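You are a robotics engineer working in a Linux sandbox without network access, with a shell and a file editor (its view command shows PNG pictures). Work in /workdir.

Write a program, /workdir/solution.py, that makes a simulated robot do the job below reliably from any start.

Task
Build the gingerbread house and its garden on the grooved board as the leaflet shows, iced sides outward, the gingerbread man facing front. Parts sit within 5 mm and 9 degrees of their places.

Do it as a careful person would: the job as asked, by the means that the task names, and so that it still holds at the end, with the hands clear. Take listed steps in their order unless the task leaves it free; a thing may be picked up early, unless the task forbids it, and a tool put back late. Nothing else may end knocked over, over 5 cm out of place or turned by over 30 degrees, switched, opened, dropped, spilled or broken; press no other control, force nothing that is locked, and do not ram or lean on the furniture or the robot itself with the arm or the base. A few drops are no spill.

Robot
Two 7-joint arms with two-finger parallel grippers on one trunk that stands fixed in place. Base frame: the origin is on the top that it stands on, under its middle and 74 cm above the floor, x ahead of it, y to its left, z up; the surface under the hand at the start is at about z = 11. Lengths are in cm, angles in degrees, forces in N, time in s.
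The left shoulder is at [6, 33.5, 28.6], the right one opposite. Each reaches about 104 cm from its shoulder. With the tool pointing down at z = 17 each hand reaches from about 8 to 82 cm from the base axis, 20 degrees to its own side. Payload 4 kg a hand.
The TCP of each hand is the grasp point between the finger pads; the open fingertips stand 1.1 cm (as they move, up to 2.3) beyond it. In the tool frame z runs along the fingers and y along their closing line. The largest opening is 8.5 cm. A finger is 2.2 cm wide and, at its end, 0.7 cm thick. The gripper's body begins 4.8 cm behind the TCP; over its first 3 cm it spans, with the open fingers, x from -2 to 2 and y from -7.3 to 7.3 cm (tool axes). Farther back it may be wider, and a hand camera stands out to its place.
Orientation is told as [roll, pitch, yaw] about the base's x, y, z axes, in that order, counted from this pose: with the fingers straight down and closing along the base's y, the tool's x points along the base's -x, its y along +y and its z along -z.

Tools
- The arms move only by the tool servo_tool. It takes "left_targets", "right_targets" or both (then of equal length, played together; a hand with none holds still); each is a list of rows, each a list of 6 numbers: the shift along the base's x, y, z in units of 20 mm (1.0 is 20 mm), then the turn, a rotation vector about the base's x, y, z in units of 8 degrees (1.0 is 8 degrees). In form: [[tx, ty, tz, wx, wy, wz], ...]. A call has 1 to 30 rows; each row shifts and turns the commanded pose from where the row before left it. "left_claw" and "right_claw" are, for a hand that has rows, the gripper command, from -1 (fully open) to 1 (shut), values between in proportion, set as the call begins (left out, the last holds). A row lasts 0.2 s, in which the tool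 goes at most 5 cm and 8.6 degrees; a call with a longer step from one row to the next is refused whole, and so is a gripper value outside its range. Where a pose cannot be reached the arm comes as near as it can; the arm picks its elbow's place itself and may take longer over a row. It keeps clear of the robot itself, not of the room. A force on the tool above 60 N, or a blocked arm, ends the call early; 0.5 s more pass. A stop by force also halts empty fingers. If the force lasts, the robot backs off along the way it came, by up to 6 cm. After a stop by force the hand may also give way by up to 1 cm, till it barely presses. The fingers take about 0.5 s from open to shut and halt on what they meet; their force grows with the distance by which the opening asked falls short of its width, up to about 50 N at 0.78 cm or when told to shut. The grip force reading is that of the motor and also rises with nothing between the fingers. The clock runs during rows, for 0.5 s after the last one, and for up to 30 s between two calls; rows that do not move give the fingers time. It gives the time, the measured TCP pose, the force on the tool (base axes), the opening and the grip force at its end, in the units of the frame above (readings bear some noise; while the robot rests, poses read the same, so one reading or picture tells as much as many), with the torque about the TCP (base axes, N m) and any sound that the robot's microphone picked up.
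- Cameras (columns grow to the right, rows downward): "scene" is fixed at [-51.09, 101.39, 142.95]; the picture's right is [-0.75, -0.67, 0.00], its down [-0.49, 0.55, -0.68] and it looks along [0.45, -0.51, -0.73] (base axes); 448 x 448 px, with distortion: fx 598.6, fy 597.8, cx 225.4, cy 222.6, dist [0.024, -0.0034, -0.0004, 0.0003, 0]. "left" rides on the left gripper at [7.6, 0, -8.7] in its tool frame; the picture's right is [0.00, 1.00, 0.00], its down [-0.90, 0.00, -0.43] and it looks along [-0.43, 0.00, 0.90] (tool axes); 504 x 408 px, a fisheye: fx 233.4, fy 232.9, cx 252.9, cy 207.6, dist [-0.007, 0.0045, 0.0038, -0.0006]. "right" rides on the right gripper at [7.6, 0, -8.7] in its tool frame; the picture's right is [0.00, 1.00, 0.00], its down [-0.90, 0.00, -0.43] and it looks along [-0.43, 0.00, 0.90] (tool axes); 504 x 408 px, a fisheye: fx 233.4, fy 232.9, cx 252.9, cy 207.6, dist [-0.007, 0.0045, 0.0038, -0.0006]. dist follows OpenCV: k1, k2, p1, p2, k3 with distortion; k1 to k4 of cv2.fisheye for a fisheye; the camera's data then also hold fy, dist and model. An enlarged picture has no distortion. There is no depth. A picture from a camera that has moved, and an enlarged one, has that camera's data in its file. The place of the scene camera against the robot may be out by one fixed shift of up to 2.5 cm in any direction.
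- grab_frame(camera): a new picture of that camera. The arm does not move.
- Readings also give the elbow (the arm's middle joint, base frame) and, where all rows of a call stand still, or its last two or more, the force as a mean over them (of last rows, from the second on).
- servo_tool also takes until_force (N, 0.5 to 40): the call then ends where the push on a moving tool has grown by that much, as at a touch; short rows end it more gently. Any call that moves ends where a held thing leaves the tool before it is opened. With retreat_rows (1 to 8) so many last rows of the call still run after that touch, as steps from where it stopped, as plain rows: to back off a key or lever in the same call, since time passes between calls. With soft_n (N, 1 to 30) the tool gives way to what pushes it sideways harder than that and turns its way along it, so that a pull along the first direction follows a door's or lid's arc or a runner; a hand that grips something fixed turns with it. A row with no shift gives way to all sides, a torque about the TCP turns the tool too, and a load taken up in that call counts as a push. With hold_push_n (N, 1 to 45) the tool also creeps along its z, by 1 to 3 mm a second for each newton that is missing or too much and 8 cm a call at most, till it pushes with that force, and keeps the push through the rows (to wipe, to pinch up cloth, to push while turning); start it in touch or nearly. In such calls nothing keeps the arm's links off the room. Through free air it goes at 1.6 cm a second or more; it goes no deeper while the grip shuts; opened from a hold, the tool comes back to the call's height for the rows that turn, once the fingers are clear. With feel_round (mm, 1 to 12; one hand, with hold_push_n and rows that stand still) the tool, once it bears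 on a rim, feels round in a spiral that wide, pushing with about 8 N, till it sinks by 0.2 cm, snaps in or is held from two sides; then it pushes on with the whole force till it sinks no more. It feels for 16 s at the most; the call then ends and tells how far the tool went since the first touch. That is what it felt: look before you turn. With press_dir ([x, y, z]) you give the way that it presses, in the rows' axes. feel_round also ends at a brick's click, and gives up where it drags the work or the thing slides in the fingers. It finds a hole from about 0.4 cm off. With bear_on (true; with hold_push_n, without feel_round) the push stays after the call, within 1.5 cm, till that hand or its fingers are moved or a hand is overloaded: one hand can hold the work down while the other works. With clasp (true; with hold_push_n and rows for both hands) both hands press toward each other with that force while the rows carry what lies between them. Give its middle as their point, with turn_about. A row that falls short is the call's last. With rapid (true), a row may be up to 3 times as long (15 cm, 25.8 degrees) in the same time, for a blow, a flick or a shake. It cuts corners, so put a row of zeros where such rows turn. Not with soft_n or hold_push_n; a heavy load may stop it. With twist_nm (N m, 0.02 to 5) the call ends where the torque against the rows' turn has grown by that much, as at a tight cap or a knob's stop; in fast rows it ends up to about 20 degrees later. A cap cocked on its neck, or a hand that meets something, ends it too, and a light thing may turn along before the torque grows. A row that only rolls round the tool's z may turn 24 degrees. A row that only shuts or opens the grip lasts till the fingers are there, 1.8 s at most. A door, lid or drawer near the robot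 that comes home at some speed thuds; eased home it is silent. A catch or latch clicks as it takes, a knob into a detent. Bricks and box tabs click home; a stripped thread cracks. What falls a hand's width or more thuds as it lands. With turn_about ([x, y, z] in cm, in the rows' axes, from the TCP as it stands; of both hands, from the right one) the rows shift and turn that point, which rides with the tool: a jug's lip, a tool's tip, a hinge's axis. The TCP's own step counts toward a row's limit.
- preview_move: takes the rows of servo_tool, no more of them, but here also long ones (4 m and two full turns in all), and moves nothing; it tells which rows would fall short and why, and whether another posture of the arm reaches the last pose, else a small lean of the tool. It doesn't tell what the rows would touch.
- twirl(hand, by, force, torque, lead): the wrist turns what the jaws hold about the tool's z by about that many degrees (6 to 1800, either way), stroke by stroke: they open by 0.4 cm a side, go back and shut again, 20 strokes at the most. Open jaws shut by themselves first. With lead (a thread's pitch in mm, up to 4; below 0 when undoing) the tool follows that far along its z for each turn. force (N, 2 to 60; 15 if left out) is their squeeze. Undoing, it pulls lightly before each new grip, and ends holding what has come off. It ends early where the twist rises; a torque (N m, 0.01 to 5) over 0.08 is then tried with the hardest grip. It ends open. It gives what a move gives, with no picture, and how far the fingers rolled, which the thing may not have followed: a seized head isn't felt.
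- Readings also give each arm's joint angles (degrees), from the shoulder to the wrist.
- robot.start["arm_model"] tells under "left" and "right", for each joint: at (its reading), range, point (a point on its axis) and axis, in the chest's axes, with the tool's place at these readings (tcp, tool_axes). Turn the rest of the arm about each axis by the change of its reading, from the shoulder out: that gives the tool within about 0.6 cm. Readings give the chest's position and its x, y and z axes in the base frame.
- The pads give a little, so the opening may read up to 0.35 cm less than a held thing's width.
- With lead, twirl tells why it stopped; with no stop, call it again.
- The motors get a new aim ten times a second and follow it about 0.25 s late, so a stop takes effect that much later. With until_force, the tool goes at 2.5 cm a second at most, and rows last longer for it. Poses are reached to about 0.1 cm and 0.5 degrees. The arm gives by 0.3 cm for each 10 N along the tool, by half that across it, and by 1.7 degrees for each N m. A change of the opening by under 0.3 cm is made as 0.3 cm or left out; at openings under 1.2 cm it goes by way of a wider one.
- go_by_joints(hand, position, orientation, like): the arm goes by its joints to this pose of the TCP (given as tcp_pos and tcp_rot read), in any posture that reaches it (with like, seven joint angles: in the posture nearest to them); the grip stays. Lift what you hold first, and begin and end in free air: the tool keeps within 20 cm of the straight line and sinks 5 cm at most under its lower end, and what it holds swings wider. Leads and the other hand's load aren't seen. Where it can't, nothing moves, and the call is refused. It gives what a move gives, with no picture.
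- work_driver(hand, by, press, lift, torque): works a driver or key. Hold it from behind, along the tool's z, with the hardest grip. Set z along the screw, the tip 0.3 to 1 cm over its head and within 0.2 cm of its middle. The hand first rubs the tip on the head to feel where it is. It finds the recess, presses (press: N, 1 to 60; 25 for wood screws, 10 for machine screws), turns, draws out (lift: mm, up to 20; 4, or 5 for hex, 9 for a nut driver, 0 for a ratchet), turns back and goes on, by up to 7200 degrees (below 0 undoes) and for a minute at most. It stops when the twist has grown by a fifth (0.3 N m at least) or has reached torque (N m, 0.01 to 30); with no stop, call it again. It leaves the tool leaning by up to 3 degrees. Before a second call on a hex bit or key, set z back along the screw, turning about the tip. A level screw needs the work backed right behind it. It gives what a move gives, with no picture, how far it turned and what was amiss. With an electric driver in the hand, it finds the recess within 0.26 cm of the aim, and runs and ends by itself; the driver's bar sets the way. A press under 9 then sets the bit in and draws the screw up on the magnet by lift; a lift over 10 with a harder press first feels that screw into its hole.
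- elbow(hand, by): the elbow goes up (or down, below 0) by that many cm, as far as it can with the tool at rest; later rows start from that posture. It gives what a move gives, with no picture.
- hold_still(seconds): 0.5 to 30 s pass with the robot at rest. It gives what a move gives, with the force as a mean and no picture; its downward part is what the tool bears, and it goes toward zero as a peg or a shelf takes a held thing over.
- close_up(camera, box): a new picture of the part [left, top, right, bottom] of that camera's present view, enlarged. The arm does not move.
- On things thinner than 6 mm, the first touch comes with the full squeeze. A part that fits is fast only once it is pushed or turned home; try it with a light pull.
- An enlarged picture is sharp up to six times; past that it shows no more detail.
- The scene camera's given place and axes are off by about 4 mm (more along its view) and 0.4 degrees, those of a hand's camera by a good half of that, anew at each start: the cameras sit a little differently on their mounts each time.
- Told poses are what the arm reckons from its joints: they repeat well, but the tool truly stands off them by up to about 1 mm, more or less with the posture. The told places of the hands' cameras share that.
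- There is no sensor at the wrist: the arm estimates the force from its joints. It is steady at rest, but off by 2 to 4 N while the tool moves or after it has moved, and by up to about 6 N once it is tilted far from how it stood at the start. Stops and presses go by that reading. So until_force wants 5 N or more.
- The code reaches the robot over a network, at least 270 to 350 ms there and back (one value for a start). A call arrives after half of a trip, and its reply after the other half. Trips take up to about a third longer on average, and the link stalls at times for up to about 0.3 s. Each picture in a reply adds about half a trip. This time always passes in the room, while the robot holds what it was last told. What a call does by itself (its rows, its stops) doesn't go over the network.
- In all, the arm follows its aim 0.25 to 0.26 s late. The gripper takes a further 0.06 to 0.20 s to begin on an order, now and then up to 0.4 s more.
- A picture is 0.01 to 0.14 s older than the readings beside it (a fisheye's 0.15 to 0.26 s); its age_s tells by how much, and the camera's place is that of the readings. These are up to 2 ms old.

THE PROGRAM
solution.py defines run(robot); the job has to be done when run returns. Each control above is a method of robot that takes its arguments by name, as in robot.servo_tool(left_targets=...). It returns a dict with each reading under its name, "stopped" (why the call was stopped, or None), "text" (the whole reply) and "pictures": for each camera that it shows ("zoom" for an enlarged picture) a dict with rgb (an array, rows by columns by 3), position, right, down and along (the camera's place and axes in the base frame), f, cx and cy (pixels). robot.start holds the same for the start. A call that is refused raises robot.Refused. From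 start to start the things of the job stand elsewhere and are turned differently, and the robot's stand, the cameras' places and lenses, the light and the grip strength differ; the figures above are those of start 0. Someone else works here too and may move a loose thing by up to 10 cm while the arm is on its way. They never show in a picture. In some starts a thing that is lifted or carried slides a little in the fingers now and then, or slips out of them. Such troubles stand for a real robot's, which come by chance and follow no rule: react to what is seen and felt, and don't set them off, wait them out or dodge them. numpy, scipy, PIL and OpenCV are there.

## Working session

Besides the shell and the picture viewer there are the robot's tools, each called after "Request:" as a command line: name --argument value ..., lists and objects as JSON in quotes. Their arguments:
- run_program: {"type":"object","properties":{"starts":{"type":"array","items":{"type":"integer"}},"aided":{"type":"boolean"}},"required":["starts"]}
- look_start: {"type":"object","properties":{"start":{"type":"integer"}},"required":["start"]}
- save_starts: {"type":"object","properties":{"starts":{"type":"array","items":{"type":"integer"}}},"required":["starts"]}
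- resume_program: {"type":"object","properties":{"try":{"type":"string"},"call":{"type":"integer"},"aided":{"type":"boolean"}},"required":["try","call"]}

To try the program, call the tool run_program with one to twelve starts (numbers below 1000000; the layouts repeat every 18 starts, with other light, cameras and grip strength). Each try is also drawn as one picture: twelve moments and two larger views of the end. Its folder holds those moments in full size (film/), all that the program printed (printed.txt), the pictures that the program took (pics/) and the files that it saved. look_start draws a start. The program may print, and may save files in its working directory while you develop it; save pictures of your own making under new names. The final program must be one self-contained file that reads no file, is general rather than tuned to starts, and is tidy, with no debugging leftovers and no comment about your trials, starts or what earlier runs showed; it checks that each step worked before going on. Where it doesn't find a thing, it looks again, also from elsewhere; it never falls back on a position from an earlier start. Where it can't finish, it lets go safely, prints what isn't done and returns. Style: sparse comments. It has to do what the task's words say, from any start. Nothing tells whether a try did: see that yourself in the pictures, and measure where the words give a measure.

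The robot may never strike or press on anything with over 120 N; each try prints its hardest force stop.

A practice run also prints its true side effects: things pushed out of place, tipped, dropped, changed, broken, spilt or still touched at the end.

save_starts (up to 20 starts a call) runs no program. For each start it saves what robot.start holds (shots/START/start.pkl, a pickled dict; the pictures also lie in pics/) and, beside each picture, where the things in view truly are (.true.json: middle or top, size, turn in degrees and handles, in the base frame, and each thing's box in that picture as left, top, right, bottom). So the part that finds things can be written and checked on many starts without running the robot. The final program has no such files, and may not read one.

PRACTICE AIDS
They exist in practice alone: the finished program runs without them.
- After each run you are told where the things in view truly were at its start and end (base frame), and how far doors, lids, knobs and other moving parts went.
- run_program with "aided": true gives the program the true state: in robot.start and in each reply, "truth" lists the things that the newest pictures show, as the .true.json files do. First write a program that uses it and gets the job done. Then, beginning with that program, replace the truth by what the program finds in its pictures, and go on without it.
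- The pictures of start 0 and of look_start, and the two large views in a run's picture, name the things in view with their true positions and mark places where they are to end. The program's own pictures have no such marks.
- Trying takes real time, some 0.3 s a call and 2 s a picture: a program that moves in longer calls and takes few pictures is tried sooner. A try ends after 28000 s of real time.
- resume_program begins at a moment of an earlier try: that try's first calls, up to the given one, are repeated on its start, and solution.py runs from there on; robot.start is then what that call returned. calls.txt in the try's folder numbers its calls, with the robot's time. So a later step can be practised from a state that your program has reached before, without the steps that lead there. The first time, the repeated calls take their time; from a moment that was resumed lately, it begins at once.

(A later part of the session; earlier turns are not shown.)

```bash
cd /workdir; cat src/m6_job.py; cat dev/wrap.py; cat dev/mk.sh; cat dev/f.sh
```

```text
# ---------------------------------------------------------------- the job

ASIDES = [[(0.0, 0.0), (0.0, 0.0), (0.0, 0.16), (0.0, -0.16)],
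          [(0.0, 0.0), (0.18, 0.0), (-0.18, 0.0), (0.0, 0.3), (0.0, -0.3)],
          [(0.18, 0.16), (-0.18, -0.16), (0.18, -0.16), (-0.18, 0.16)]]
RESTS_ON = {"roof": ("plain gable", "doorway gable", "wall"), "chimney": ("roof",), "upper tree": ("lower tree",)}


def report(*words):
    pass


class Builder:
    """plan is that of the part in the fingers, if there is one, and held is that part's pose in the tool frame."""

    def __init__(self, robot):
        self.rig = Rig(robot)
        self.scene = Scene(self.rig.arms)
        self.planner = Planner(self.rig.arms, self.scene)
        self.errors = {}
        self.plan = self.held = self.origin = self.asides = None

    # ---- moving

    def move(self, hand, keys, pace, opening=None, **options):
        rig = self.rig
        rig.move({hand: paced([rig.aims[hand], *keys], pace)}, {} if opening is None else {hand: opening}, **options)
        self.check(hand, keys[-1])

    def check(self, hand, goal):
        if self.rig.stopped or not self.rig.at(hand, goal):
            raise Trouble(self.rig.stopped or "the hand fell short")

    def travel(self, trip, openings=None):
        if not trip:
            raise Trouble("there is no clear way")
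        for move in trip:
            paths = {hand: route.poses for hand, route in move.items() if route.poses}
            if paths:
                self.rig.move(paths, {hand: gap for hand, gap in (openings or {}).items() if hand in paths}, rest=1)
            for hand, path in paths.items():
                self.check(hand, path[-1])

    def go(self, hand, goal):
        """Takes a hand to the goal, with the part that it holds or else open."""
        planner, plan = self.planner, self.plan
        bodies = hand_with(plan.grasp.width, plan.part, self.held) if plan else hand_with(WIDEST)
        self.travel(planner.warily(planner.going, hand, self.rig.joints, goal, bodies, plan and plan.part),
                    {each: WIDEST for each in HANDS if not (plan and each == hand)})

    def get_ready(self):
        """Brings both hands in over the table, from wherever they start."""
        rig, paths = self.rig, {}
        for hand, arm in rig.arms.items():
            joints, keys = rig.joints[hand].copy(), [rig.tools[hand]]
            x, y = keys[0][:2, 3] - arm.shoulder[:2]
            outward = SIDE[hand] * np.degrees(np.arctan2(y, x))
            if outward > 25.0:
                for index, by in [(1, -np.clip(joints[1], -10.0, 10.0))] * 4 + [(0, outward - 15.0)] * 4:
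                    joints[index] += by / 4
                    keys.append(arm.forward(joints)[0])
            paths[hand] = paced(keys + [lifted(keys[-1], 38.0)], 0.6)
        rig.move(paths)
        for hand in sorted(HANDS, key=lambda each: SIDE[each] * rig.tools[each][1, 3]):
            rig.jump(hand, ready(hand))

    def regroup(self, hands):
        """Raises empty hands and unwinds their arms."""
        rig, planner = self.rig, self.planner
        for hand in sorted(hands, key=lambda each: SIDE[each] * rig.tools[each][1, 3]):
            bodies = hand_with(round(float(rig.opening[hand]), 1))
            ends = planner.escapes(hand, rig.tools[hand], bodies, self.scene.solids(), 30.0)
            if not ends:
                raise Trouble("a hand is hemmed in")
            if not rig.at(hand, ends[0]):
                rig.move({hand: paced([rig.aims[hand], ends[0]], 0.6)})
            if rig.tools[hand][2, 3] < 25.0:
                raise Trouble("a hand is hemmed in")
            rig.jump(hand, ready(hand))

    # ---- looking

    def survey(self):
        rig, scene = self.rig, self.scene
        views = {hand: [rig.look(hand)] for hand in HANDS}
        if not scene.find_fixtures([views[hand][0] for hand in HANDS]):
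            rig.move({hand: paced([rig.aims[hand], shift(-4.0, 0.0, 8.0) @ rig.aims[hand]]) for hand in HANDS}, rest=1)
            views = {hand: [*views[hand], rig.look(hand)] for hand in HANDS}
            if not scene.find_fixtures(views["left"] + views["right"]):
                raise Trouble("the board and the racks are not in view")
        for index in range(2):
            rig.move({hand: paced([rig.aims[hand], *arm.sweep(rig.joints[hand], self.planner.lookouts(hand)[index])])
                      for hand, arm in rig.arms.items()}, rest=1)
            for hand in HANDS:
                views[hand].append(rig.look(hand))
        rig.mounts, scene.board = calibrate(views, scene.board)
        for hand in HANDS:
            for view in views[hand]:
                view.pose = view.tool @ rig.mounts[hand]
        views = views["left"] + views["right"]
        scene.measure_fixtures(views)
        for kind, count in LOOSE.items():
            scene.find_loose(kind, views, scene.table() + [1, -1, 1, -1], count)
        for kind in LOOSE:
            self.look_for(kind)

    def look_for(self, kind):
        """Searches the table from one lookout after another for the missing parts of that kind."""
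        scene, views = self.scene, []
        lookouts = zip(*([(hand, tool) for tool in self.planner.lookouts(hand)] for hand in HANDS))
        for hand, tool in itertools.chain(*lookouts):
            if scene.missing(kind) <= 0:
                return
            with suppress(Trouble):
                self.go(hand, tool)
            views += [self.rig.look(each) for each in HANDS]
            scene.find_loose(kind, views, scene.table() + [1, -1, 1, -1], scene.missing(kind))
            report("look_for", kind, scene.missing(kind))

    def register(self, hand, view):
        """Measures the error of the hand's told pose against the board."""
        view.hide(self.scene.robot + self.scene.part_solids())
        seen = fit(BOARD, self.scene.board, [view], [0.15, 0.15, 0.15, 0.25, 0.25, 0.25], [0.5, 0.3, 0.15])
        error = self.scene.board @ inverse(seen.pose) if seen.found > 25 and seen.share > 0.5 else np.eye(4)
        self.errors[hand] = (view.tool, error)
        report("register", hand, view, seen)

    def watch(self, hand, part):
        """Both cameras' views of a part by a hand, and that hand's true pose."""
        rig, scene, other = self.rig, self.scene, OTHER[hand]
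        own = rig.look(hand)
        if self.plan:
            part.pose = own.tool @ self.held
        self.register(hand, own)
        if other not in self.errors or not rig.at(other, self.errors[other][0]):
            self.register(other, rig.look(other, carry(scene.board, BOARD.corners)))
        margin = np.concatenate([1.2 * np.eye(3), -1.2 * np.eye(3)])
        side = rig.look(other, (carry(part.pose, part.shape.corners)[:, None] + margin).reshape(-1, 3))
        for each, view in ((hand, own), (other, side)):
            view.pose = self.errors[each][1] @ view.pose
            view.hide(scene.part_solids(part), part=part)
        return [own, side], self.errors[hand][1] @ own.tool

    def overlook(self, hand):
        """Both cameras' views of all that is on the board, with this hand above it."""
        self.go(hand, self.planner.overhead())
        points = carry(self.scene.board, [*BOARD.corners, (0.0, 7.5, 18.0)])
        views = [self.rig.look(each, points) for each in HANDS]
        for each, view in zip(HANDS, views):
            self.register(each, view)
            view.pose = self.errors[each][1] @ view.pose
        return views

    # ---- picking

    def choose(self, kind):
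        """A plan for a part of that kind: to build it in, or else to set it where it is easier to take."""
        planner = self.planner
        if not self.scene.waiting(kind):
            self.look_for(kind)
        if not self.scene.waiting(kind):
            raise Trouble("it is nowhere to be seen")
        chosen = planner.plan(kind, self.rig.joints, planner.destinations)
        if not chosen:
            self.regroup(HANDS)
            chosen = next(filter(None, (planner.plan(kind, self.rig.joints, ends, spare) for spare in (1.0, 0.0)
                                        for ends in (planner.destinations, planner.asides))), None)
        if not chosen:
            raise Trouble("there is no way to reach it")
        return chosen

    def fetch(self, plan, trip):
        rig, scene = self.rig, self.scene
        hand, part, grasp = plan[:3]
        planned = part.pose
        report("plan", plan)
        self.travel(trip, {hand: 0.0, OTHER[hand]: WIDEST})
        if rig.opening[hand] > 0.3:
            rig.move({}, {hand: 0.0}, rest=1)
        scene.find_again(part, rig.look(hand), near=False)
        report("again", part, planned)
        if part.shape.miss(part.pose, planned) > 1.0:
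            raise Trouble("it has been moved")
        self.move(hand, [backed(part.pose @ grasp.pose)], 0.8, grasp.wide, rest=1)
        before = part.pose
        if not scene.find_again(part, rig.look(hand), near=True):
            scene.parts.remove(part)
            raise Trouble("it is gone")
        report("near", part, before)
        if part.shape.miss(part.pose, planned) > 1.2:
            raise Trouble("it has been moved")
        tool = part.pose @ grasp.pose
        try:
            self.move(hand, [backed(tool), tool], 0.3)
            self.grip(hand, grasp)
        except Trouble:
            self.withdraw(hand, grasp.wide)
            raise
        if plan.place is IN_RACK:
            plan = plan._replace(target=plan.target @ inverse(planned) @ part.pose)
        self.plan, self.held, self.origin, self.asides = plan, inverse(grasp.pose), part.pose, itertools.cycle(ASIDES)
        self.move(hand, [raised(tool)], 0.25)

    def grip(self, hand, grasp):
        """Closes the fingers just enough to hold a biscuit without crushing it."""
        rig = self.rig
        for less in (0.0, 0.02, 0.09):
            rig.move({}, {hand: grasp.ask - less}, rest=2)
            report("grip", hand, grasp)
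            if rig.stopped or rig.opening[hand] > grasp.width + 0.15:
                rig.move({hand: []}, rest=3)
                report("grip", hand, grasp)
            if rig.squeeze[hand] > 1.5:
                return
            rig.move({}, {hand: grasp.wide}, rest=1)
        raise Trouble("there is nothing between the fingers")

    def withdraw(self, hand, opening):
        rig = self.rig
        rig.move({}, {hand: opening}, rest=2)
        rig.move({hand: paced([rig.aims[hand], backed(rig.aims[hand])], 0.3)})

    def show(self):
        """Brings the part before the other hand's camera and measures how it lies in the fingers."""
        hand, part, grasp = self.plan[:3]
        self.go(hand, self.planner.shown(part, self.held))
        views, tool = self.watch(hand, part)
        prior, fits = tool @ inverse(grasp.pose), []
        for swing, first in ((0, 3), (0, 0), (-12, 0), (12, 0), (-25, 0), (25, 0)):
            fits.append(fit(part.shape, tool @ turn("y", swing) @ self.held, views, grasp.play * [1, 1, 1, 1, 3, 1],
                            [0.9, 0.6, 0.35, 0.25, 0.17, 0.12][first:], grasp.pose, prior))
            seen = max(fits, key=lambda each: each.found)
            if not first and seen.share > 0.7:
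                break
        report("inspect", self.plan, views, seen, prior)
        if seen.share < 0.35:
            raise Trouble("it is not seen in the fingers")
        self.held = inverse(tool) @ seen.pose

    # ---- placing

    def steer(self, offsets, pace, aside=(0.0, 0.0)):
        """Takes the part through offsets from its place, as far as the fingers have room."""
        hand, part, grasp, place, target = self.plan
        plan, keys = self.plan._replace(target=target @ shift(*aside)), []
        error = self.errors[hand][1] if place.poses else np.eye(4)
        bodies, solids = hand_with(let_go(grasp)), self.scene.solids(part)
        for offset in offsets:
            tools = [shift(z=short) @ self.planner.hover(plan, offset, self.held) for short in np.arange(0.0, 0.9, 0.1)]
            keys.append(inverse(error) @ next((tool for tool in tools if room([tool], bodies, solids) > 0.1), tools[0]))
        self.rig.move({hand: paced([self.rig.aims[hand], *keys], pace)})
        report("steer", self.plan, keys[-1], self.held)
        self.check(hand, keys[-1])
        return self.rig.force[hand][2]

    def as_held(self, sighting, floor=-1.0, slides=(0.0,)):
        """The part's fit in a sighting, free to have shifted in the fingers."""
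        (views, tool), (_, part, grasp, _, _) = sighting, self.plan
        return max((fit(part.shape, shift(z=slide) @ tool @ self.held, views, grasp.play, [0.6, 0.35, 0.2, 0.12],
                        grasp.pose, floor=floor) for slide in slides), key=lambda each: each.found)

    def take_aim(self):
        """Measures the hovering part against the board."""
        hand, part, grasp = self.plan[:3]
        views, tool = sighting = self.watch(hand, part)
        seen = fit(part.shape, tool @ self.held, views, np.minimum(grasp.play, [0.12, 0.08, 0.12, 0.5, 0.5, 0.5]),
                   [0.4, 0.25, 0.15, 0.1], frame(grasp.pose[:3, :3], part.shape.middle))
        loose = self.as_held(sighting)
        report("hover", self.plan, views, seen, tool @ self.held, loose)
        better = 1.3 * seen.found + 8
        if 0.3 * seen.expected > better or (loose.found > better and part.shape.miss(loose.pose, seen.pose) > 0.45):
            raise Trouble("it has shifted in the fingers")
        self.held = inverse(tool) @ seen.pose

    def feel_in(self):
        """Lowers the part by steps; where a rim stops it, tries again a little aside. Gives that and the free force."""
        place = self.plan.place
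        for aside in next(self.asides):
            free = self.steer([place.hovers[-1], place.probes[0]], 0.15, aside)
            for offset in place.probes[1:]:
                force = self.steer([offset], 0.06, aside)
                report("felt", aside, force - free)
                if force > free + 2.3:
                    break
            else:
                return aside, free
            self.steer(place.hovers[-1:], 0.15, aside)
        raise Trouble("it does not go in")

    def make_up_slide(self, aside, free):
        """A rim may have pushed the part up in the fingers: looks how far, and lowers it by as much."""
        hand, part, _, place, _ = self.plan
        views, tool = sighting = self.watch(hand, part)
        seen = self.as_held(sighting, 1.0, (0.0, 0.6))
        slide = (carry(seen.pose, part.shape.middle) - carry(tool @ self.held, part.shape.middle))[2]
        report("probe", self.plan, views, seen, tool @ self.held, slide, self.rig.force[hand][2] - free)
        if slide > 0.25:
            self.held = inverse(tool) @ shift(z=min(slide, 0.9) - 0.1) @ tool @ self.held
            if self.steer(place.probes[-1:], 0.06, aside) > free + 2.3:
                raise Trouble("it does not go in")

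    def lower(self):
        place, aside = self.plan.place, (0.0, 0.0)
        for index, offset in enumerate(place.hovers * bool(place.poses)):
            if index:
                self.steer([offset], 0.1)
            self.take_aim()
        if place.probes:
            aside, free = self.feel_in()
            if place.poses:
                self.make_up_slide(aside, free)
        self.steer(place.lowering, 0.08, aside)

    def put(self):
        """Takes the held part to where its plan ends, and lets go."""
        rig, planner, plan = self.rig, self.planner, self.plan
        hand, part, grasp, place, target = plan
        if place.poses:
            self.show()
        self.travel(planner.warily(planner.bringing, plan, rig.joints, self.held)
                    or planner.warily(planner.bringing, plan, rig.joints, inverse(grasp.pose)))
        try:
            self.lower()
        except Trouble:
            top = planner.way_down(plan, self.held)[0][2, 3]
            rig.move({hand: paced([rig.aims[hand], lifted(rig.aims[hand], top)], 0.2)})
            raise
        self.plan, part.pose = None, target
        self.withdraw(hand, let_go(grasp))
        if place.poses:
            part.home, part.place = "board", place
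            if not self.sits(part, self.watch(hand, part)[0]) or part.kind == "fence":
                self.review([part], hand)
        elif place is ON_TABLE:
            part.home = "table"

    def put_back(self):
        """Lets go of the held part where it came from, or else where it can stand."""
        plan, part = self.plan, self.plan.part
        ends = [(0.0, ON_TABLE if part.kind in LOOSE else IN_RACK, self.origin)] * (part.home != "board")
        for _, place, target in ends + self.planner.asides(plan.hand, part)[:8]:
            self.plan = plan._replace(place=place, target=target)
            with suppress(Trouble):
                return self.put()
            if self.plan is None:
                return None
        self.plan = plan
        raise Trouble("there is nowhere to put it down")

    # ---- checking

    def sits(self, part, views):
        """Whether a part that was built in is still at its place, as far as the views can tell."""
        part.seen = self.scene.find_on_board(part, views)
        middle = shift(*part.shape.middle)
        report("released", part, views, part.seen, part.pose)
        return part.seen.expected < 20 or (
            part.seen.share > 0.3 and part.shape.miss(part.seen.pose, part.pose) < 0.9
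            and close(part.pose @ middle, part.seen.pose @ middle, 0.5, 8.0))

    def review(self, parts, hand):
        """Looks at the parts from above. One that is off its place waits there to be taken again."""
        views = self.overlook(hand)
        for part in [part for part in parts if not self.sits(part, views)]:
            report("off", part.kind)
            if any(each.place and part.kind in RESTS_ON.get(each.kind, ()) for each in self.scene.parts):
                print(f"The {part.kind} may be off its place.")
            elif part.seen.share > 0.3:
                part.pose, part.place = part.seen.pose, None
            else:
                self.scene.parts.remove(part)

    # ---- the whole

    def step(self, kind, setbacks):
        """Builds one part in, or sets it aside. One that keeps failing is put back, to be taken in another way."""
        if self.plan is None:
            plan, trip = self.choose(kind)
            self.planner.failures[plan.hand, id(plan.part), id(plan.grasp)] += setbacks > 1
            self.fetch(plan, trip)
        elif setbacks % 4 == 0:
            self.put_back()
            return
        else:
            self.rig.call("elbow", hand=self.plan.hand, by=30.0)
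            if self.planner.stuck(OTHER[self.plan.hand], self.rig.joints):
                self.regroup([OTHER[self.plan.hand]])
        self.put()

    def complete(self, kind):
        setbacks = 0
        for _ in range(12):
            if not self.planner.vacancies(kind):
                return
            try:
                self.step(kind, setbacks)
            except Trouble as trouble:
                report("trouble", trouble)
                setbacks += 1
                if self.plan and self.rig.squeeze[self.plan.hand] < 0.7:
                    self.plan.part.pose, self.plan = self.origin, None
        if self.plan:
            self.put_back()

    def build(self):
        """Goes through the leaflet's steps, and once more for what the review finds amiss."""
        for _ in range(2):
            for kind in PLACES:
                if not any(map(self.planner.vacancies, RESTS_ON.get(kind, ()))):
                    self.complete(kind)
            hand = min(HANDS, key=lambda each: np.linalg.norm(self.rig.tools[each] - self.planner.overhead()))
            self.review([part for part in self.scene.parts if part.place], hand)
            if not any(map(self.planner.vacancies, PLACES)):
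                break


def run(robot):
    builder = Builder(robot)
    try:
        builder.get_ready()
        builder.survey()
        builder.build()
    except Trouble as trouble:
        print("Stopped:", trouble)
    if builder.scene.parts and builder.plan is None:
        with suppress(Trouble):
            builder.regroup(HANDS)
    undone = [kind for kind in PLACES for _ in builder.planner.vacancies(kind)]
    print("Not in place: " + ", ".join(undone) if undone else "The house and its garden are built.")


# ================= development wrapper
import pickle as _pk, time as _tm, traceback as _tb
LIMIT = 99
_log, _notes, _snaps, _B = [], [], [], [None]
class _Done(Exception): pass
class _Rec:
    def __init__(s, robot): s._r, s.start, s.Refused = robot, robot.start, robot.Refused
    def __getattr__(s, name):
        def call(**k):
            try: r = getattr(s._r, name)(**k)
            except s._r.Refused as e:
                _log.append((name, k, dict(refused=str(e)))); raise
            q = dict(r); q['pictures'] = {c: {a: b for a, b in p.items() if a != 'rgb'} for c, p in r.get('pictures', {}).items()}
            _log.append((name, k, q)); return r
        return call
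def _f(v, n=2): return '(' + ' '.join(f'{x:.{n}f}' for x in np.ravel(v)) + ')'
def _d(a, b):
    d = difference(a, b); return _f(d[:3]) + _f(np.degrees(d[3:]), 1)
def _truth(shape, pose):
    for n, k, r in _log[::-1]:
        if r.get('truth'):
            c = carry(pose, shape.middle); t = min(r['truth'], key=lambda t: np.linalg.norm(c - t['centre']))
            return f" T {t['name'][:9]}{_f(_B[0].scene.board[:3,:3].T @ (t['centre'] - c), 2)} y{wrap(t['yaw']-heading(pose)):.0f} t{t['tilt']}" if np.linalg.norm(c - t['centre']) < 3 else ''
    return ''
def _force(h): return _f(next(r for n, k, r in _log[::-1] if h + '_wrist_force' in r)[h + '_wrist_force'], 1)
def report(tag, *a):
    b = _B[0]; rig = b.rig; s = ''
    if tag == 'plan':
        p = a[0]; s = f"== {p.part.kind} {p.hand} g{_f(p.grasp.pose[:3,3],1)} z{_f(p.grasp.pose[:3,2])} at {_f(p.part.pose[:2,3],0)} to {_f((inverse(b.scene.board)@p.target)[:2,3],1)} j{_f(rig.joints[p.hand],0)}"
    elif tag in ('again', 'near'): s = _d(a[1], a[0].pose) + _truth(a[0].shape, a[0].pose)
    elif tag == 'sighted': s = f"{a[2].found}/{a[2].expected}"
    elif tag == 'grip': s = f"{rig.opening[a[0]]:.2f} {rig.squeeze[a[0]]:.1f}N F{_force(a[0])} {rig.stopped or ''}"
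    elif tag == 'register': s = f"{a[0]} {a[2].found}/{a[2].expected} {_d(b.scene.board, a[2].pose)}"
    elif tag in ('inspect', 'hover', 'probe', 'released', 'verify'):
        p, views, seen, ref = a[:4]
        if tag == 'released': p = Plan('left', p, None, None, None); s = p.part.kind[:7] + ' '
        s += f"{seen.found}/{seen.expected} {_d(ref, seen.pose)} sd{_f(np.sqrt(np.diag(seen.covariance))[:3])}{_truth(p.part.shape, seen.pose)}" + (f" g{rig.opening[p.hand]:.2f}/{rig.squeeze[p.hand]:.1f}" if p.grasp else '')
        if tag == 'hover': s += f" L{a[4].found}"
        if tag == 'probe': s += f" RISE {a[4]:.2f} dF {a[5]:.1f}"
    elif tag == 'felt': s = f'{a[0]} {a[1]:.1f}' + (' MISS' if a[1] > 2.3 else '')
    elif tag == 'steer':
        p, goal, held = a; s = _d(goal @ held, rig.tools[p.hand] @ held) + f" F{_force(p.hand)} {rig.stopped or ''}"
    else: s = ' '.join(map(str, a))
    if _log and _log[-1][2].get('heard'): s += f" HEARD {_log[-1][2]['heard']}"
    t = next((r['time_s'] for n, k, r in _log[::-1] if 'time_s' in r), 0)
    _notes.append(f'{len(_log)} {t:.0f}s {tag} {s}')
    if HOOK: HOOK(tag, *a)
HOOK = None
_init, _fetch, _run = Builder.__init__, Builder.choose, run
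def _init2(s, robot): _B[0] = s; _init(s, robot)
def _fetch2(s, kind):
    sc = s.scene
    if sum(p.place is not None for p in sc.parts) >= LIMIT: raise _Done()
    _snaps.append(dict(call=len(_log), board=sc.board, leaflet=sc.leaflet, racks=dict(sc.racks), mounts=s.rig.mounts, kind=kind,
        parts=[(p.kind, p.pose, p.home, None if p.place is None else [x is p.place for x in PLACES[p.kind]].index(True)) for p in sc.parts]))
    return _fetch(s, kind)
Builder.__init__, Builder.choose = _init2, _fetch2
INJECT, _tried, _off, _insert, _hover = [], set(), [None], Builder.feel_in, Planner.hover
def _insert2(s):
    key = round(s.rig.robot.start['left_tcp_pos'][0], 2)
    if key in INJECT and s.plan.place.probes and id(s.plan.place) not in _tried:
        rng = np.random.default_rng(len(_tried) + int(key * 100)); _tried.add(id(s.plan.place))
        d = np.zeros(3); d[1 if s.plan.part.kind in ('wall', 'plain gable', 'doorway gable') or rng.random() < .6 else 0] = rng.choice([-1, 1]) * rng.choice([.15, .2, .3])
        report('inject', d); _off[0] = s.plan.target[:3, :3] @ d
    try: return _insert(s)
    finally: _off[0] = None
def _hover2(s, *a): return _hover(s, *a) if _off[0] is None else shift(*_off[0]) @ _hover(s, *a)
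Builder.feel_in, Planner.hover = _insert2, _hover2
SKIP = ()
_complete = Builder.complete
def _complete2(s, kind):
    if kind in SKIP: return
    return _complete(s, kind)
Builder.complete = _complete2
def run(robot):
    try: _run(_Rec(robot))
    except _Done: pass
    except Exception: print(_tb.format_exc()[-700:])
    finally:
        print('placed', sum(p.place is not None for p in _B[0].scene.parts))
        if type(robot).__name__ != 'Replay':
            _pk.dump(dict(log=_log, snaps=_snaps, start={k: ({c: {a: b for a, b in p.items() if a != 'rgb'} for c, p in v.items()} if k == 'pictures' else v) for k, v in robot.start.items()}), open('log.pkl', 'wb'))
            open('notes.txt', 'w').write('\n'.join(_notes) + '\n')
#!/bin/bash
cd /workdir; cat src/m*.py dev/wrap.py > solution.py; [ -n "$1" ] && echo "$1" >> solution.py; python3 -m py_compile solution.py && echo built; date
f () 
{ 
    sed -E 's/ sd\([^)]*\)//; s/-0\.00/0.00/g; s/([ (-])0\.([0-9])/\1.\2/g; s/ j\(.*//' | cut -d' ' -f1,3- | cut -c1-130
}
```

```bash
cd /workdir; ls; ls runs 2>/dev/null | tail -30; ls -d */020* 2>/dev/null | head -20
```

```text
__pycache__
dev
pics
runs
shots
solution.py
src
start0
015_start12
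015_start16
015_start2
015_start3
015_start9
016_start1
016_start12
016_start16
016_start2
016_start3
016_start5
016_start9
017_start14
018_start3
019_start1
019_start14
019_start17
019_start7
020_start18
020_start20
020_start21
020_start22
020_start23
020_start24
020_start25
020_start26
020_start27
020_start31
020_start32
020_start34
runs/020_start18
runs/020_start20
runs/020_start21
runs/020_start22
runs/020_start23
runs/020_start24
runs/020_start25
runs/020_start26
runs/020_start27
runs/020_start31
runs/020_start32
runs/020_start34
```

```bash
cd /workdir; source dev/f.sh; grep -v -E "register|sighted" runs/020_start26/notes.txt | awk '$1>=95 && $1<=275' | f
```

```text
96 inspect 263/288 (-.03 .02 .00)(.1 .5 .0) T doorway g(-.03 -.12 .00) y0 t1 g0.67/3.6
99 hover 126/177 (-.03 .05 .06)(.2 -.0 -.1) T doorway g(-.05 .00 -.04) y-0 t0 g0.67/3.7 L136
100 steer (.06 .02 .00)(-.1 -.1 -.2) F(.2 -1.1 -.6) 
102 hover 143/167 (.01 -.06 -.04)(-.1 -.0 .1) T doorway g(-.14 -.04 .02) y-0 t1 g0.67/3.9 L152
103 steer (-.14 .01 .06)(-.1 .2 -.1) F(.9 -.8 -1.3) 
104 steer (.03 -.03 .09)(-.1 .1 -.2) F(.2 -2.6 2.2) 
104 felt (.0, .0) 3.5 MISS
105 steer (.01 .11 -.01)(.2 -.2 .3) F(.3 -.6 -1.2) 
106 steer (-.03 -.06 .02)(-.1 .0 -.1) F(.8 -.3 -.2) 
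107 steer (.04 -.04 .09)(-.2 .0 -.2) F(.5 -1.5 1.9) 
107 felt (.0, .0) 2.1
108 steer (.07 .00 .13)(-.2 -.2 -.1) F(-.3 -2.2 2.8) 
108 felt (.0, .0) 3.0 MISS
109 steer (-.04 -.02 -.07)(.1 -.1 -.1) F(.8 .4 -1.0) 
110 steer (.00 .01 -.03)(.1 .0 .0) F(-.2 .3 -1.5) 
111 steer (-.06 -.03 -.03)(.0 .1 .0) F(-.4 .4 -1.4) 
111 felt (.0, .16) .1
112 steer (-.01 .05 .05)(.1 -.1 .0) F(-.5 .0 -.6) 
112 felt (.0, .16) .9
113 steer (-.04 .05 .00)(.2 -.1 .0) F(-.7 -.7 -.8) 
113 felt (.0, .16) .7
114 steer (-.18 -.04 .07)(-.1 .3 .1) F(-.6 1.1 2.1) 
114 felt (.0, .16) 3.6 MISS
115 steer (.01 .00 .02)(.0 .2 .0) F(.1 -1.1 -.8) 
116 steer (.00 .09 .02)(.3 -.1 .2) F(1.0 -1.0 .3) 
117 steer (.01 .05 .10)(.3 -.1 .2) F(1.0 -1.3 .9) 
117 felt (.0, -.16) .6
118 steer (.02 .01 .00)(.2 -.2 .2) F(.5 -2.1 1.5) 
118 felt (.0, -.16) 1.2
119 steer (-.03 -.03 -.02)(.0 -.1 -.1) F(.6 -.5 .3) 
119 felt (.0, -.16) .0
120 steer (.00 -.04 .07)(-.2 .0 .0) F(.2 -1.6 1.8) 
120 felt (.0, -.16) 1.5
122 probe 104/110 (.30 .04 .55)(.0 -1.7 -.0) T doorway g(-.04 -.04 .28) y-0 t1 g0.67/4.0 RISE .55 dF 1.5
123 steer (.00 .00 .08)(-.1 .1 .0) F(-.3 -.5 3.6) 
124 trouble it does not go in
128 inspect 261/285 (.16 .00 1.26)(.1 .5 .0) T doorway g(-.02 -.05 -.02) y0 t1 g0.67/3.7
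131 hover 142/166 (-.02 .02 -.02)(.1 -.0 .0) T doorway g(-.12 -.01 .04) y-0 t0 g0.67/3.2 L151
132 steer (.03 -.06 .04)(-.1 -.3 -.0) F(-1.1 -.4 .6) 
134 hover 135/149 (.04 .02 .01)(.1 -.1 .0) T doorway g(-.10 .00 .06) y-0 t1 g0.67/4.0 L139
135 steer (-.06 -.01 -.04)(-.0 -.0 .0) F(-.5 .1 .1) 
136 steer (.01 -.03 .10)(-.1 -.0 .0) F(-.5 -1.0 1.6) 
136 felt (.0, .0) 1.5
137 steer (.06 .00 .06)(-.1 -.1 .0) F(-.6 -1.5 2.5) 
137 felt (.0, .0) 2.4 MISS
138 steer (-.07 .03 -.03)(.2 -.0 .1) F(-.9 -.1 -1.0) 
139 steer (-.09 .02 -.07)(.1 .3 .1) F(-1.1 -.2 -1.1) 
140 steer (-.09 -.03 -.03)(-.0 .4 .1) F(-1.6 -.5 .7) 
140 felt (.18, .0) 1.8
141 steer (.03 -.03 -.08)(-.1 -.3 .1) F(-.8 -.8 -.7) 
141 felt (.18, .0) .4
142 steer (.03 .04 -.07)(.2 -.3 .1) F(-1.4 -.4 .1) 
142 felt (.18, .0) 1.2
143 steer (.00 .01 .08)(-.1 -.0 .1) F(.0 -.9 2.0) 
143 felt (.18, .0) 3.1 MISS
144 steer (-.05 -.05 .04)(-.1 -.0 .1) F(-.9 -.4 -.8) 
145 steer (-.07 -.03 .00)(.1 .3 .1) F(-.3 -.8 -.4) 
146 steer (-.06 -.02 .00)(.1 .3 .1) F(-.2 -.7 -.1) 
146 felt (-.18, .0) .3
147 steer (-.05 -.01 .05)(.1 .3 .1) F(.0 -.8 -.6) 
147 felt (-.18, .0) -.2
148 steer (-.02 -.04 -.07)(-.1 -.1 -.1) F(.1 -.8 -1.7) 
148 felt (-.18, .0) -1.3
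149 steer (-.02 .01 -.02)(.2 -.1 -.1) F(.0 -2.1 .3) 
149 felt (-.18, .0) .7
151 probe 96/106 (-.33 .02 -.02)(.1 2.0 -.0) T doorway g(.06 -.06 .36) y-0 t7 g0.67/3.8 RISE -.02 dF .7
152 steer (-.11 .02 .09)(.1 -.1 -.1) F(-.2 .9 2.4) 
156 released doorway 168/192 (-.29 -.05 .17)(.0 -.1 -.2) T doorway g(-.17 .01 .45) y-0 t7
156 plan == door left g(.5 -.0 5.6) z(-.14 .00 -.99) at (39 32) to (-2.2 -3.4)
158 again (-.05 -.03 .00)(.0 .0 -.2) T biscuit d(.14 .00 .05) y0 t0
160 near (.04 .05 .00)(-.0 .0 -.0) T biscuit d(.10 -.05 .05) y0 t0
162 grip .67 4.2N F(-.4 .3 .1) 
166 inspect 52/59 (.11 .01 .11)(-.0 .3 .0) T biscuit d(.03 -.09 -.04) y0 t8 g0.67/4.6
170 hover 34/39 (-.19 -.01 .08)(-.0 .1 -.0) T biscuit d(.03 -.04 -.06) y-0 t1 g0.67/4.6 L36
171 steer (-.02 -.06 .01)(-.3 -.0 -.1) F(-1.1 -.4 -.1) 
172 steer (-.15 .00 .18)(-.2 .2 -.1) F(.4 .4 4.0) 
172 felt (.0, .0) 4.1 MISS
173 steer (-.02 .04 .00)(.1 -.2 -.1) F(-1.2 -.5 -.1) 
174 steer (.01 -.01 -.03)(.1 -.2 -.1) F(-1.2 -.8 .4) 
175 steer (-.02 .00 .01)(.1 -.2 -.1) F(-.5 -.5 .3) 
175 felt (.0, .0) -.1
176 steer (-.02 -.01 -.01)(.1 -.2 -.1) F(-.6 -.8 .5) 
176 felt (.0, .0) .1
177 steer (-.03 .00 .00)(.1 -.2 -.1) F(-.9 -.5 .4) 
177 felt (.0, .0) .0
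179 probe 19/23 (-.06 -.01 .01)(-.0 .6 -.0) T biscuit d(-.02 -.07 .05) y-0 t1 g0.67/4.8 RISE .01 dF .0
180 steer (-.01 -.06 .03)(.2 -.1 -.1) F(-.1 -1.3 .6) 
184 released door 42/53 (.00 -.02 -.17)(.6 -.3 -1.7) T biscuit d(.05 -.10 .22) y1 t0
184 plan == roof left g(-.0 -.4 3.4) z(.00 .21 -.98) at (27 61) to (-3.5 4.5)
186 again (.06 .11 .00)(.0 .0 -.1) T roof pane(.09 .25 .15) y-180 t0
188 near (-.01 .05 .00)(.0 .0 .0) T roof pane(.06 .29 .15) y180 t0
190 grip 2.09 3.6N F(.9 -1.4 -.7) 
194 inspect 143/293 (.02 -.23 .02)(.8 3.3 1.0) T roof pane(.05 -.15 .22) y180 t12 g2.09/4.2
197 hover 193/266 (.16 .02 .13)(-.1 -3.0 -.2) T roof pane(.05 -.08 .21) y179 t37 g2.09/3.7 L195
198 steer (-.12 -.05 .23)(-.1 .2 -.3) F(.5 -3.1 3.7) 
202 released roof 192/211 (-.51 -.06 .45)(4.4 -.8 4.8) T roof pane(-.04 -.21 .12) y-179 t40
205 released roof 242/300 (-.56 .07 .33)(4.4 .0 5.3) T roof pane(-.14 -.08 .19) y180 t40
205 off roof
205 plan == roof left g(-.0 -.0 3.3) z(.00 .00 -1.00) at (38 12) to (-3.5 4.5)
207 again (.04 .25 -.11)(-.5 .1 .3) T roof pane(-.18 .20 .27) y179 t40
209 near (-.05 -.06 -.01)(.2 -.7 -.3) T roof pane(-.23 .12 .25) y-180 t40
211 grip 2.11 4.3N F(-2.3 -3.0 -1.5) 
215 inspect 222/285 (.21 -.20 .22)(-.4 .8 .7) T roof pane(.20 -.11 .19) y-180 t1 g2.11/3.5
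218 hover 199/256 (.01 .07 .03)(1.5 -1.2 .3) T roof pane(.04 -.12 .26) y-178 t39 g2.09/3.6 L203
219 steer (-.20 -.10 .29)(-.1 .0 -.0) F(-.6 -1.6 5.1) 
223 released roof 209/239 (-.61 -.03 .34)(3.5 -.6 6.0) T roof pane(.02 -.07 .14) y-180 t40
226 released roof 238/297 (-.64 .01 .23)(3.5 .1 6.0) T roof pane(-.06 -.03 .21) y180 t40
226 off roof
226 plan == roof left g(-.0 -.0 3.3) z(.00 .00 -1.00) at (38 12) to (-3.5 4.5)
228 again (.01 .19 -.12)(-.0 .2 .2) T roof pane(-.14 .17 .29) y180 t40
230 near (-.02 -.01 .00)(.0 -1.1 -.0) T roof pane(-.17 .16 .26) y180 t40
232 grip 2.11 4.2N F(-.2 -2.8 -.7) 
236 inspect 166/284 (-.09 -.32 .16)(.6 3.8 2.1) T roof pane(-.10 -.23 .25) y178 t1 g2.11/4.6
239 hover 190/262 (.06 .12 .02)(-.5 -2.9 -.1) T roof pane(-.14 -.09 .15) y177 t36 g2.11/4.5 L213
240 steer (-.05 -.02 .06)(-.1 -.1 .1) F(.4 -2.9 -1.4) 
244 released roof 194/215 (-.15 -.02 -.02)(.1 -.5 .3) T roof pane(-.26 -.09 .01) y179 t40
244 plan == roof right g(.5 -.5 3.4) z(-.24 .24 -.94) at (29 -36) to (3.5 4.5)
246 again (.05 .10 .00)(.0 .0 .1)
248 near (-.03 .07 .00)(.0 .0 -.0)
250 grip 2.09 3.4N F(-.2 -.1 -.8) 
255 inspect 244/294 (-.04 -.22 -.01)(.6 -.7 .1) g2.09/3.4
258 hover 142/257 (.04 -.01 .11)(-1.2 1.1 -.2) g2.09/2.8 L146
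259 steer (.02 -.02 -.03)(-.2 .3 -.3) F(.2 .3 -.1) 
263 released roof 145/157 (.06 .23 -.09)(-.4 -.4 -1.0)
263 plan == chimney right g(-.0 .0 5.1) z(.00 .00 -1.00) at (60 -15) to (-.0 7.5)
265 again (.03 -.22 .00)(.0 .0 .8)
267 near (.00 -.01 .00)(.0 .0 -4.8)
269 grip 2.76 2.3N F(-.2 .5 .1) 
273 inspect 56/84 (.03 .01 -.06)(.1 .1 .1) g2.76/2.9
```

```bash
cd /workdir; cat dev/s2.py; python3 dev/s2.py fence 020_ | cut -c1-260
```

```text
# compact insertion traces: s2.py kind runs...
import sys,re,glob
kind=sys.argv[1]
for run in sys.argv[2:]:
  for f in sorted(glob.glob(f'runs/{run}*/notes.txt')):
    on=False; out=''; last=''
    for l in open(f):
        w=l.split()
        if w[2]=='plan':
            on=w[4]==kind
            if on: out+=f"\n{f[5:-10]} {w[0]} {'R' if ' right ' in l else 'L'} {re.search(r'g\(\S+',l).group(0)} l{re.search(r'z\((\S+)',l).group(1)} u{re.search(r'to \((\S+)',l).group(1)}:"
        if not on: continue
        T=re.search(r' T [^(]*(\([^)]*\)) y(\S+) t(\d+)',l)
        if w[2]=='hover': out+=f" H{T.group(1)+'t'+T.group(3) if T else ''}"
        if w[2]=='felt': out+=' '+w[5]+('!' if 'MISS' in l else '')
        if w[2]=='probe': out+=f" P{re.search(r'RISE (\S+)',l).group(1)}"+(f't{T.group(3)}' if T else '')
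        if w[2]=='released' and w[3][:4]==kind[:4] and last!='released': out+=' R'+(f't{T.group(3)}' if T else '')
        if w[2] in('off','trouble') and 'no way' not in l: out+=' '+w[2].upper()
        last=w[2]
    print(re.sub(r'0\.(\d)',r'.\1',out.replace('-0.00','0').replace('020_start','').replace('10.','1O.')),end='')
print()

18 331 L g(.4 l-.37 u-8.5: H(-.09 -.05 -.19)t4 .9 -.6 .7 TROUBLE H(-.03 -.05 -.02)t0 .8 -.6 -.4 .1 P-.26t2 Rt0 Rt0
18 374 R g(1.1 l.37 u8.5: H(.02 -.02 .13)t0 1.0 1.8 .7 1.4 P-.13t2 Rt0 Rt0
20 327 R g(-.3 l.26 u8.5: H(-.12 .00 -.07)t0 1.2 .7 .9 1.0 P-.18t2 Rt0 Rt0
20 355 L g(-.4 l.37 u-8.5: H(-.06 .01 .04)t0 .8 -.6 -.7 -1.1 P-.16t3 Rt0 Rt0
21 345 R g(-.3 l.26 u8.5: H(-.04 -.13 -.14)t0 -.2 .7 -.6 1.6 P-.13t4 Rt0 Rt0
21 373 L g(-.4 l.37 u-8.5: H(-.04 -.05 .02)t0 2.9! .1 .7 -.2 1.0 P-.09t4 Rt0 Rt0
22 400 R g(-.3 l.26 u8.5: H(-.11 .00 -.03)t1 1.4 1.0 -.2 1.8 P-.14t1 Rt1 Rt1
22 428 L g(-.5 l.50 u-8.5: H(.01 .08 -.02)t0 .3 1.9 -1.1 .3 P.05t3 Rt0 Rt0
23 340 R g(-.3 l.26 u8.5: H(-.10 -.03 -.02)t0 -1.4 .1 -2.3 .1 P-.12t4 Rt0 Rt0
23 368 L g(-.4 l.37 u-8.5: H(-.13 -.08 .07)t0 2.3 .4 .3 -1.4 .3 P-.06t4 Rt0 Rt0
24 348 R g(.3 l-.26 u8.5: H(-.10 -.03 -.09)t0 1.9 1.8 .3 1.0 P-.14t5 Rt0 Rt0
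24 378 L g(1.1 l.37 u-8.5: TROUBLE H(.11 .03 .14)t0 .2 2.0 -.3 2.0 P-.19t3 Rt0 Rt0
25 382 R g(3.0 l-.37 u-8.5: H(-.06 -.08 .03)t0 1.2 .6 -.5 -.6 P.34t8 Rt11 Rt11 OFF
25 419 R g(.0 l0 u25.5: 1.0 -.9 -.5
25 434 L g(-.1 l.14 u8.5: H(.08 .01 -.19)t0 1.9 1.6 -.3 1.2 P-.12t3 Rt0 Rt0
26 411 R g(-.3 l.26 u8.5: H(-.04 -.08 -.03)t0 .3 .2 .2 .3 P-.08t3 Rt0 Rt0
26 439 L g(-.4 l.37 u-8.5: H(-.10 -.02 -.01)t0 .2 .4 .3 .1 P-.12t1 Rt0 Rt0
27 330 R g(-.3 l.26 u8.5: H(0 -.05 .06)t0 .9 3.6! -.2 -.9 .0 .0 P-.12t3 Rt0 Rt0
27 362 L g(-.4 l.37 u-8.5: H(-.05 -.09 -.07)t0 3.0! -.1 2.9! -.3 .6 .1 4.6! 3.4! TROUBLE H(-.04 -.06 .10)t0 .3 1.3 .3 .0 P.02t3 Rt0 Rt0
31 341 L g(.5 l-.50 u-8.5: H(.02 -.07 .05)t0 1.3 1.7 .6 .6 P-.18t2 Rt0 Rt0
31 371 L g(-.1 l.14 u8.5: H(.07 -.07 .04)t0 .7 -.3 -.1 .8 P-.01t2 Rt0 Rt0
32 364 R g(3.0 l-.37 u-8.5: H(-.11 -.07 .08)t0 1.6 1.6 2.7! .6 .2 3.4! 2.0 .1 4.2! 1.5 .7 1.8 4.3! TROUBLE H(-.08 -.16 .05)t0 .8 1.0 .6 .7 P-.22t5 Rt0 Rt0
32 432 R g(.0 l0 u26.7: .4 .5 .3
32 447 L g(-.1 l.14 u8.5: H(.10 -.09 -.08)t0 .4 -.3 -.3 -.4 P-.17t3 Rt0 Rt0
34 322 L g(.4 l-.37 u-8.5: H(.04 .05 -.05)t0 .0 .0 .2 .8 P.03t1 Rt0 Rt0
34 350 R g(.3 l-.26 u8.5: H(.09 .01 .06)t0 -1.3 -.1 -.9 -.7 P-.07t0 Rt0 Rt0
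```

```bash
cd /workdir; python3 dev/s2.py doorway 020_ | cut -c1-420; python3 dev/s2.py plain 020_ | cut -c1-300
```

```text
18 91 L g(.0 l0 u.0: H(-.10 -.01 -.11)t0 H(-.02 -.02 -.16)t0 2.4! 1.3 1.5 .8 2.1 P-.15t3 Rt0
20 86 L g(.0 l0 u.0: H(-.02 .08 .13)t1 H(.01 .03 .03)t1 2.1 2.0 3.3! .9 .6 1.4 .2 P-.02t2 Rt0
21 97 L g(.0 l0 u.0: H(-.14 -.09 -.06)t0 H(-.10 -.06 .02)t0 2.4! .0 -.6 .8 .2 P-.06t2 Rt0
22 86 L g(.0 l0 u.0: H(-.06 -.07 -.02)t0 H(-.01 .01 .05)t0 1.9 3.5! 1.1 -.9 -1.6 1.3 P-.32t7 Rt7
23 86 L g(.0 l0 u.0: H(-.16 -.12 -.09)t0 H(-.27 -.10 -.09)t0 .8 1.3 1.1 .6 P-.12t2 Rt0
24 89 L g(.1 l-.14 u.0: H(.07 -.03 .05)t0 H(.06 -.02 .04)t0 1.0 .5 -.1 2.0 P-.52t1 Rt0
25 92 L g(.3 l-.26 u.0: H(.14 .01 .14)t0 H(.08 -.02 .08)t0 .8 1.4 1.2 .5 P-.15t2 Rt0
26 86 L g(.0 l0 u.0: H(-.05 0 -.04)t0 H(-.14 -.04 .02)t1 3.5! 2.1 3.0! .1 .9 .7 3.6! .6 1.2 .0 1.5 P.55t1 TROUBLE H(-.12 -.01 .04)t0 H(-.10 0 .06)t1 1.5 2.4! 1.8 .4 1.2 3.1! .3 -.2 -1.3 .7 P-.02t7 Rt7
27 91 L g(.0 l0 u.0: H(-.12 -.15 .02)t0 H(-.08 -.09 .10)t0 2.5! -1.2 -.3 -.8 -.4 P-.21t1 Rt0
31 86 L g(.0 l0 u.0: H(.06 -.11 .10)t1 H(.06 -.10 .09)t0 .8 .9 -1.1 -.7 P-.35t2 Rt0
32 94 L g(.3 l-.26 u-.0: H(.12 -.03 .15)t0 H(.15 -.06 .16)t1 1.0 -.2 .6 1.7 P-.14t1 Rt0
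34 86 L g(.0 l0 u.0: H(-.14 -.06 -.03)t1 H(-.08 .08 .00)t1 .2 -.5 1.5 1.6 P-.37t3 Rt0

18 11 R g(.0 l0 u.0: H(.06 -.05 .02)t0 1.0 .7 1.0 -.1 P-.12t2 Rt0
20 11 R g(.0 l0 u-.0: H(.13 .03 .26)t1 .5 .1 .9 1.1 P.24t1 Rt0
21 11 R g(.0 l0 u.0: H(-.06 -.13 .14)t0 1.0 .7 .5 -1.7 P.03t3 Rt0
22 11 R g(.0 l0 u-.0: H(.04 .01 .02)t1 1.2 -.8 1.6 1.2 P-.09t0 Rt0
23 11 R g(.0 l0 u-.0: H(-.10 -.14 .13)t1 1.2 .1 .2 1.0 P-.03t3 Rt0
24 11 R g(.0 l0 u.0: H(.06 -.01 .22)t1 .9 .9 -.6 .0 P.11t1 Rt0
25 11 R g(.0 l0 u-.0: H(-.13 .03 .15)t1 1.2 -1.0 -.4 .1 P-.10t2 Rt0
26 11 R g(.0 l0 u-.0: H(.00 -.11 .03)t0 .8 -.7 -2.0 -.7 P-.05t2 Rt0
27 11 R g(.0 l0 u.0: H(-.07 -.16 -.01)t0 -.6 -.2 -.6 .3 P.00t3 Rt0
31 11 R g(.0 l0 u.0: H(.21 -.05 .25)t1 .5 1.0 .9 1.0 P.13t0 Rt0
32 11 R g(.0 l0 u.0: H(-.06 -.04 .14)t1 1.3 .5 .4 -.3 P-.35t1 Rt0
34 11 R g(.0 l0 u.0: H(.05 -.03 .16)t1 .0 .0 .8 .9 P-.05t1 Rt0
```

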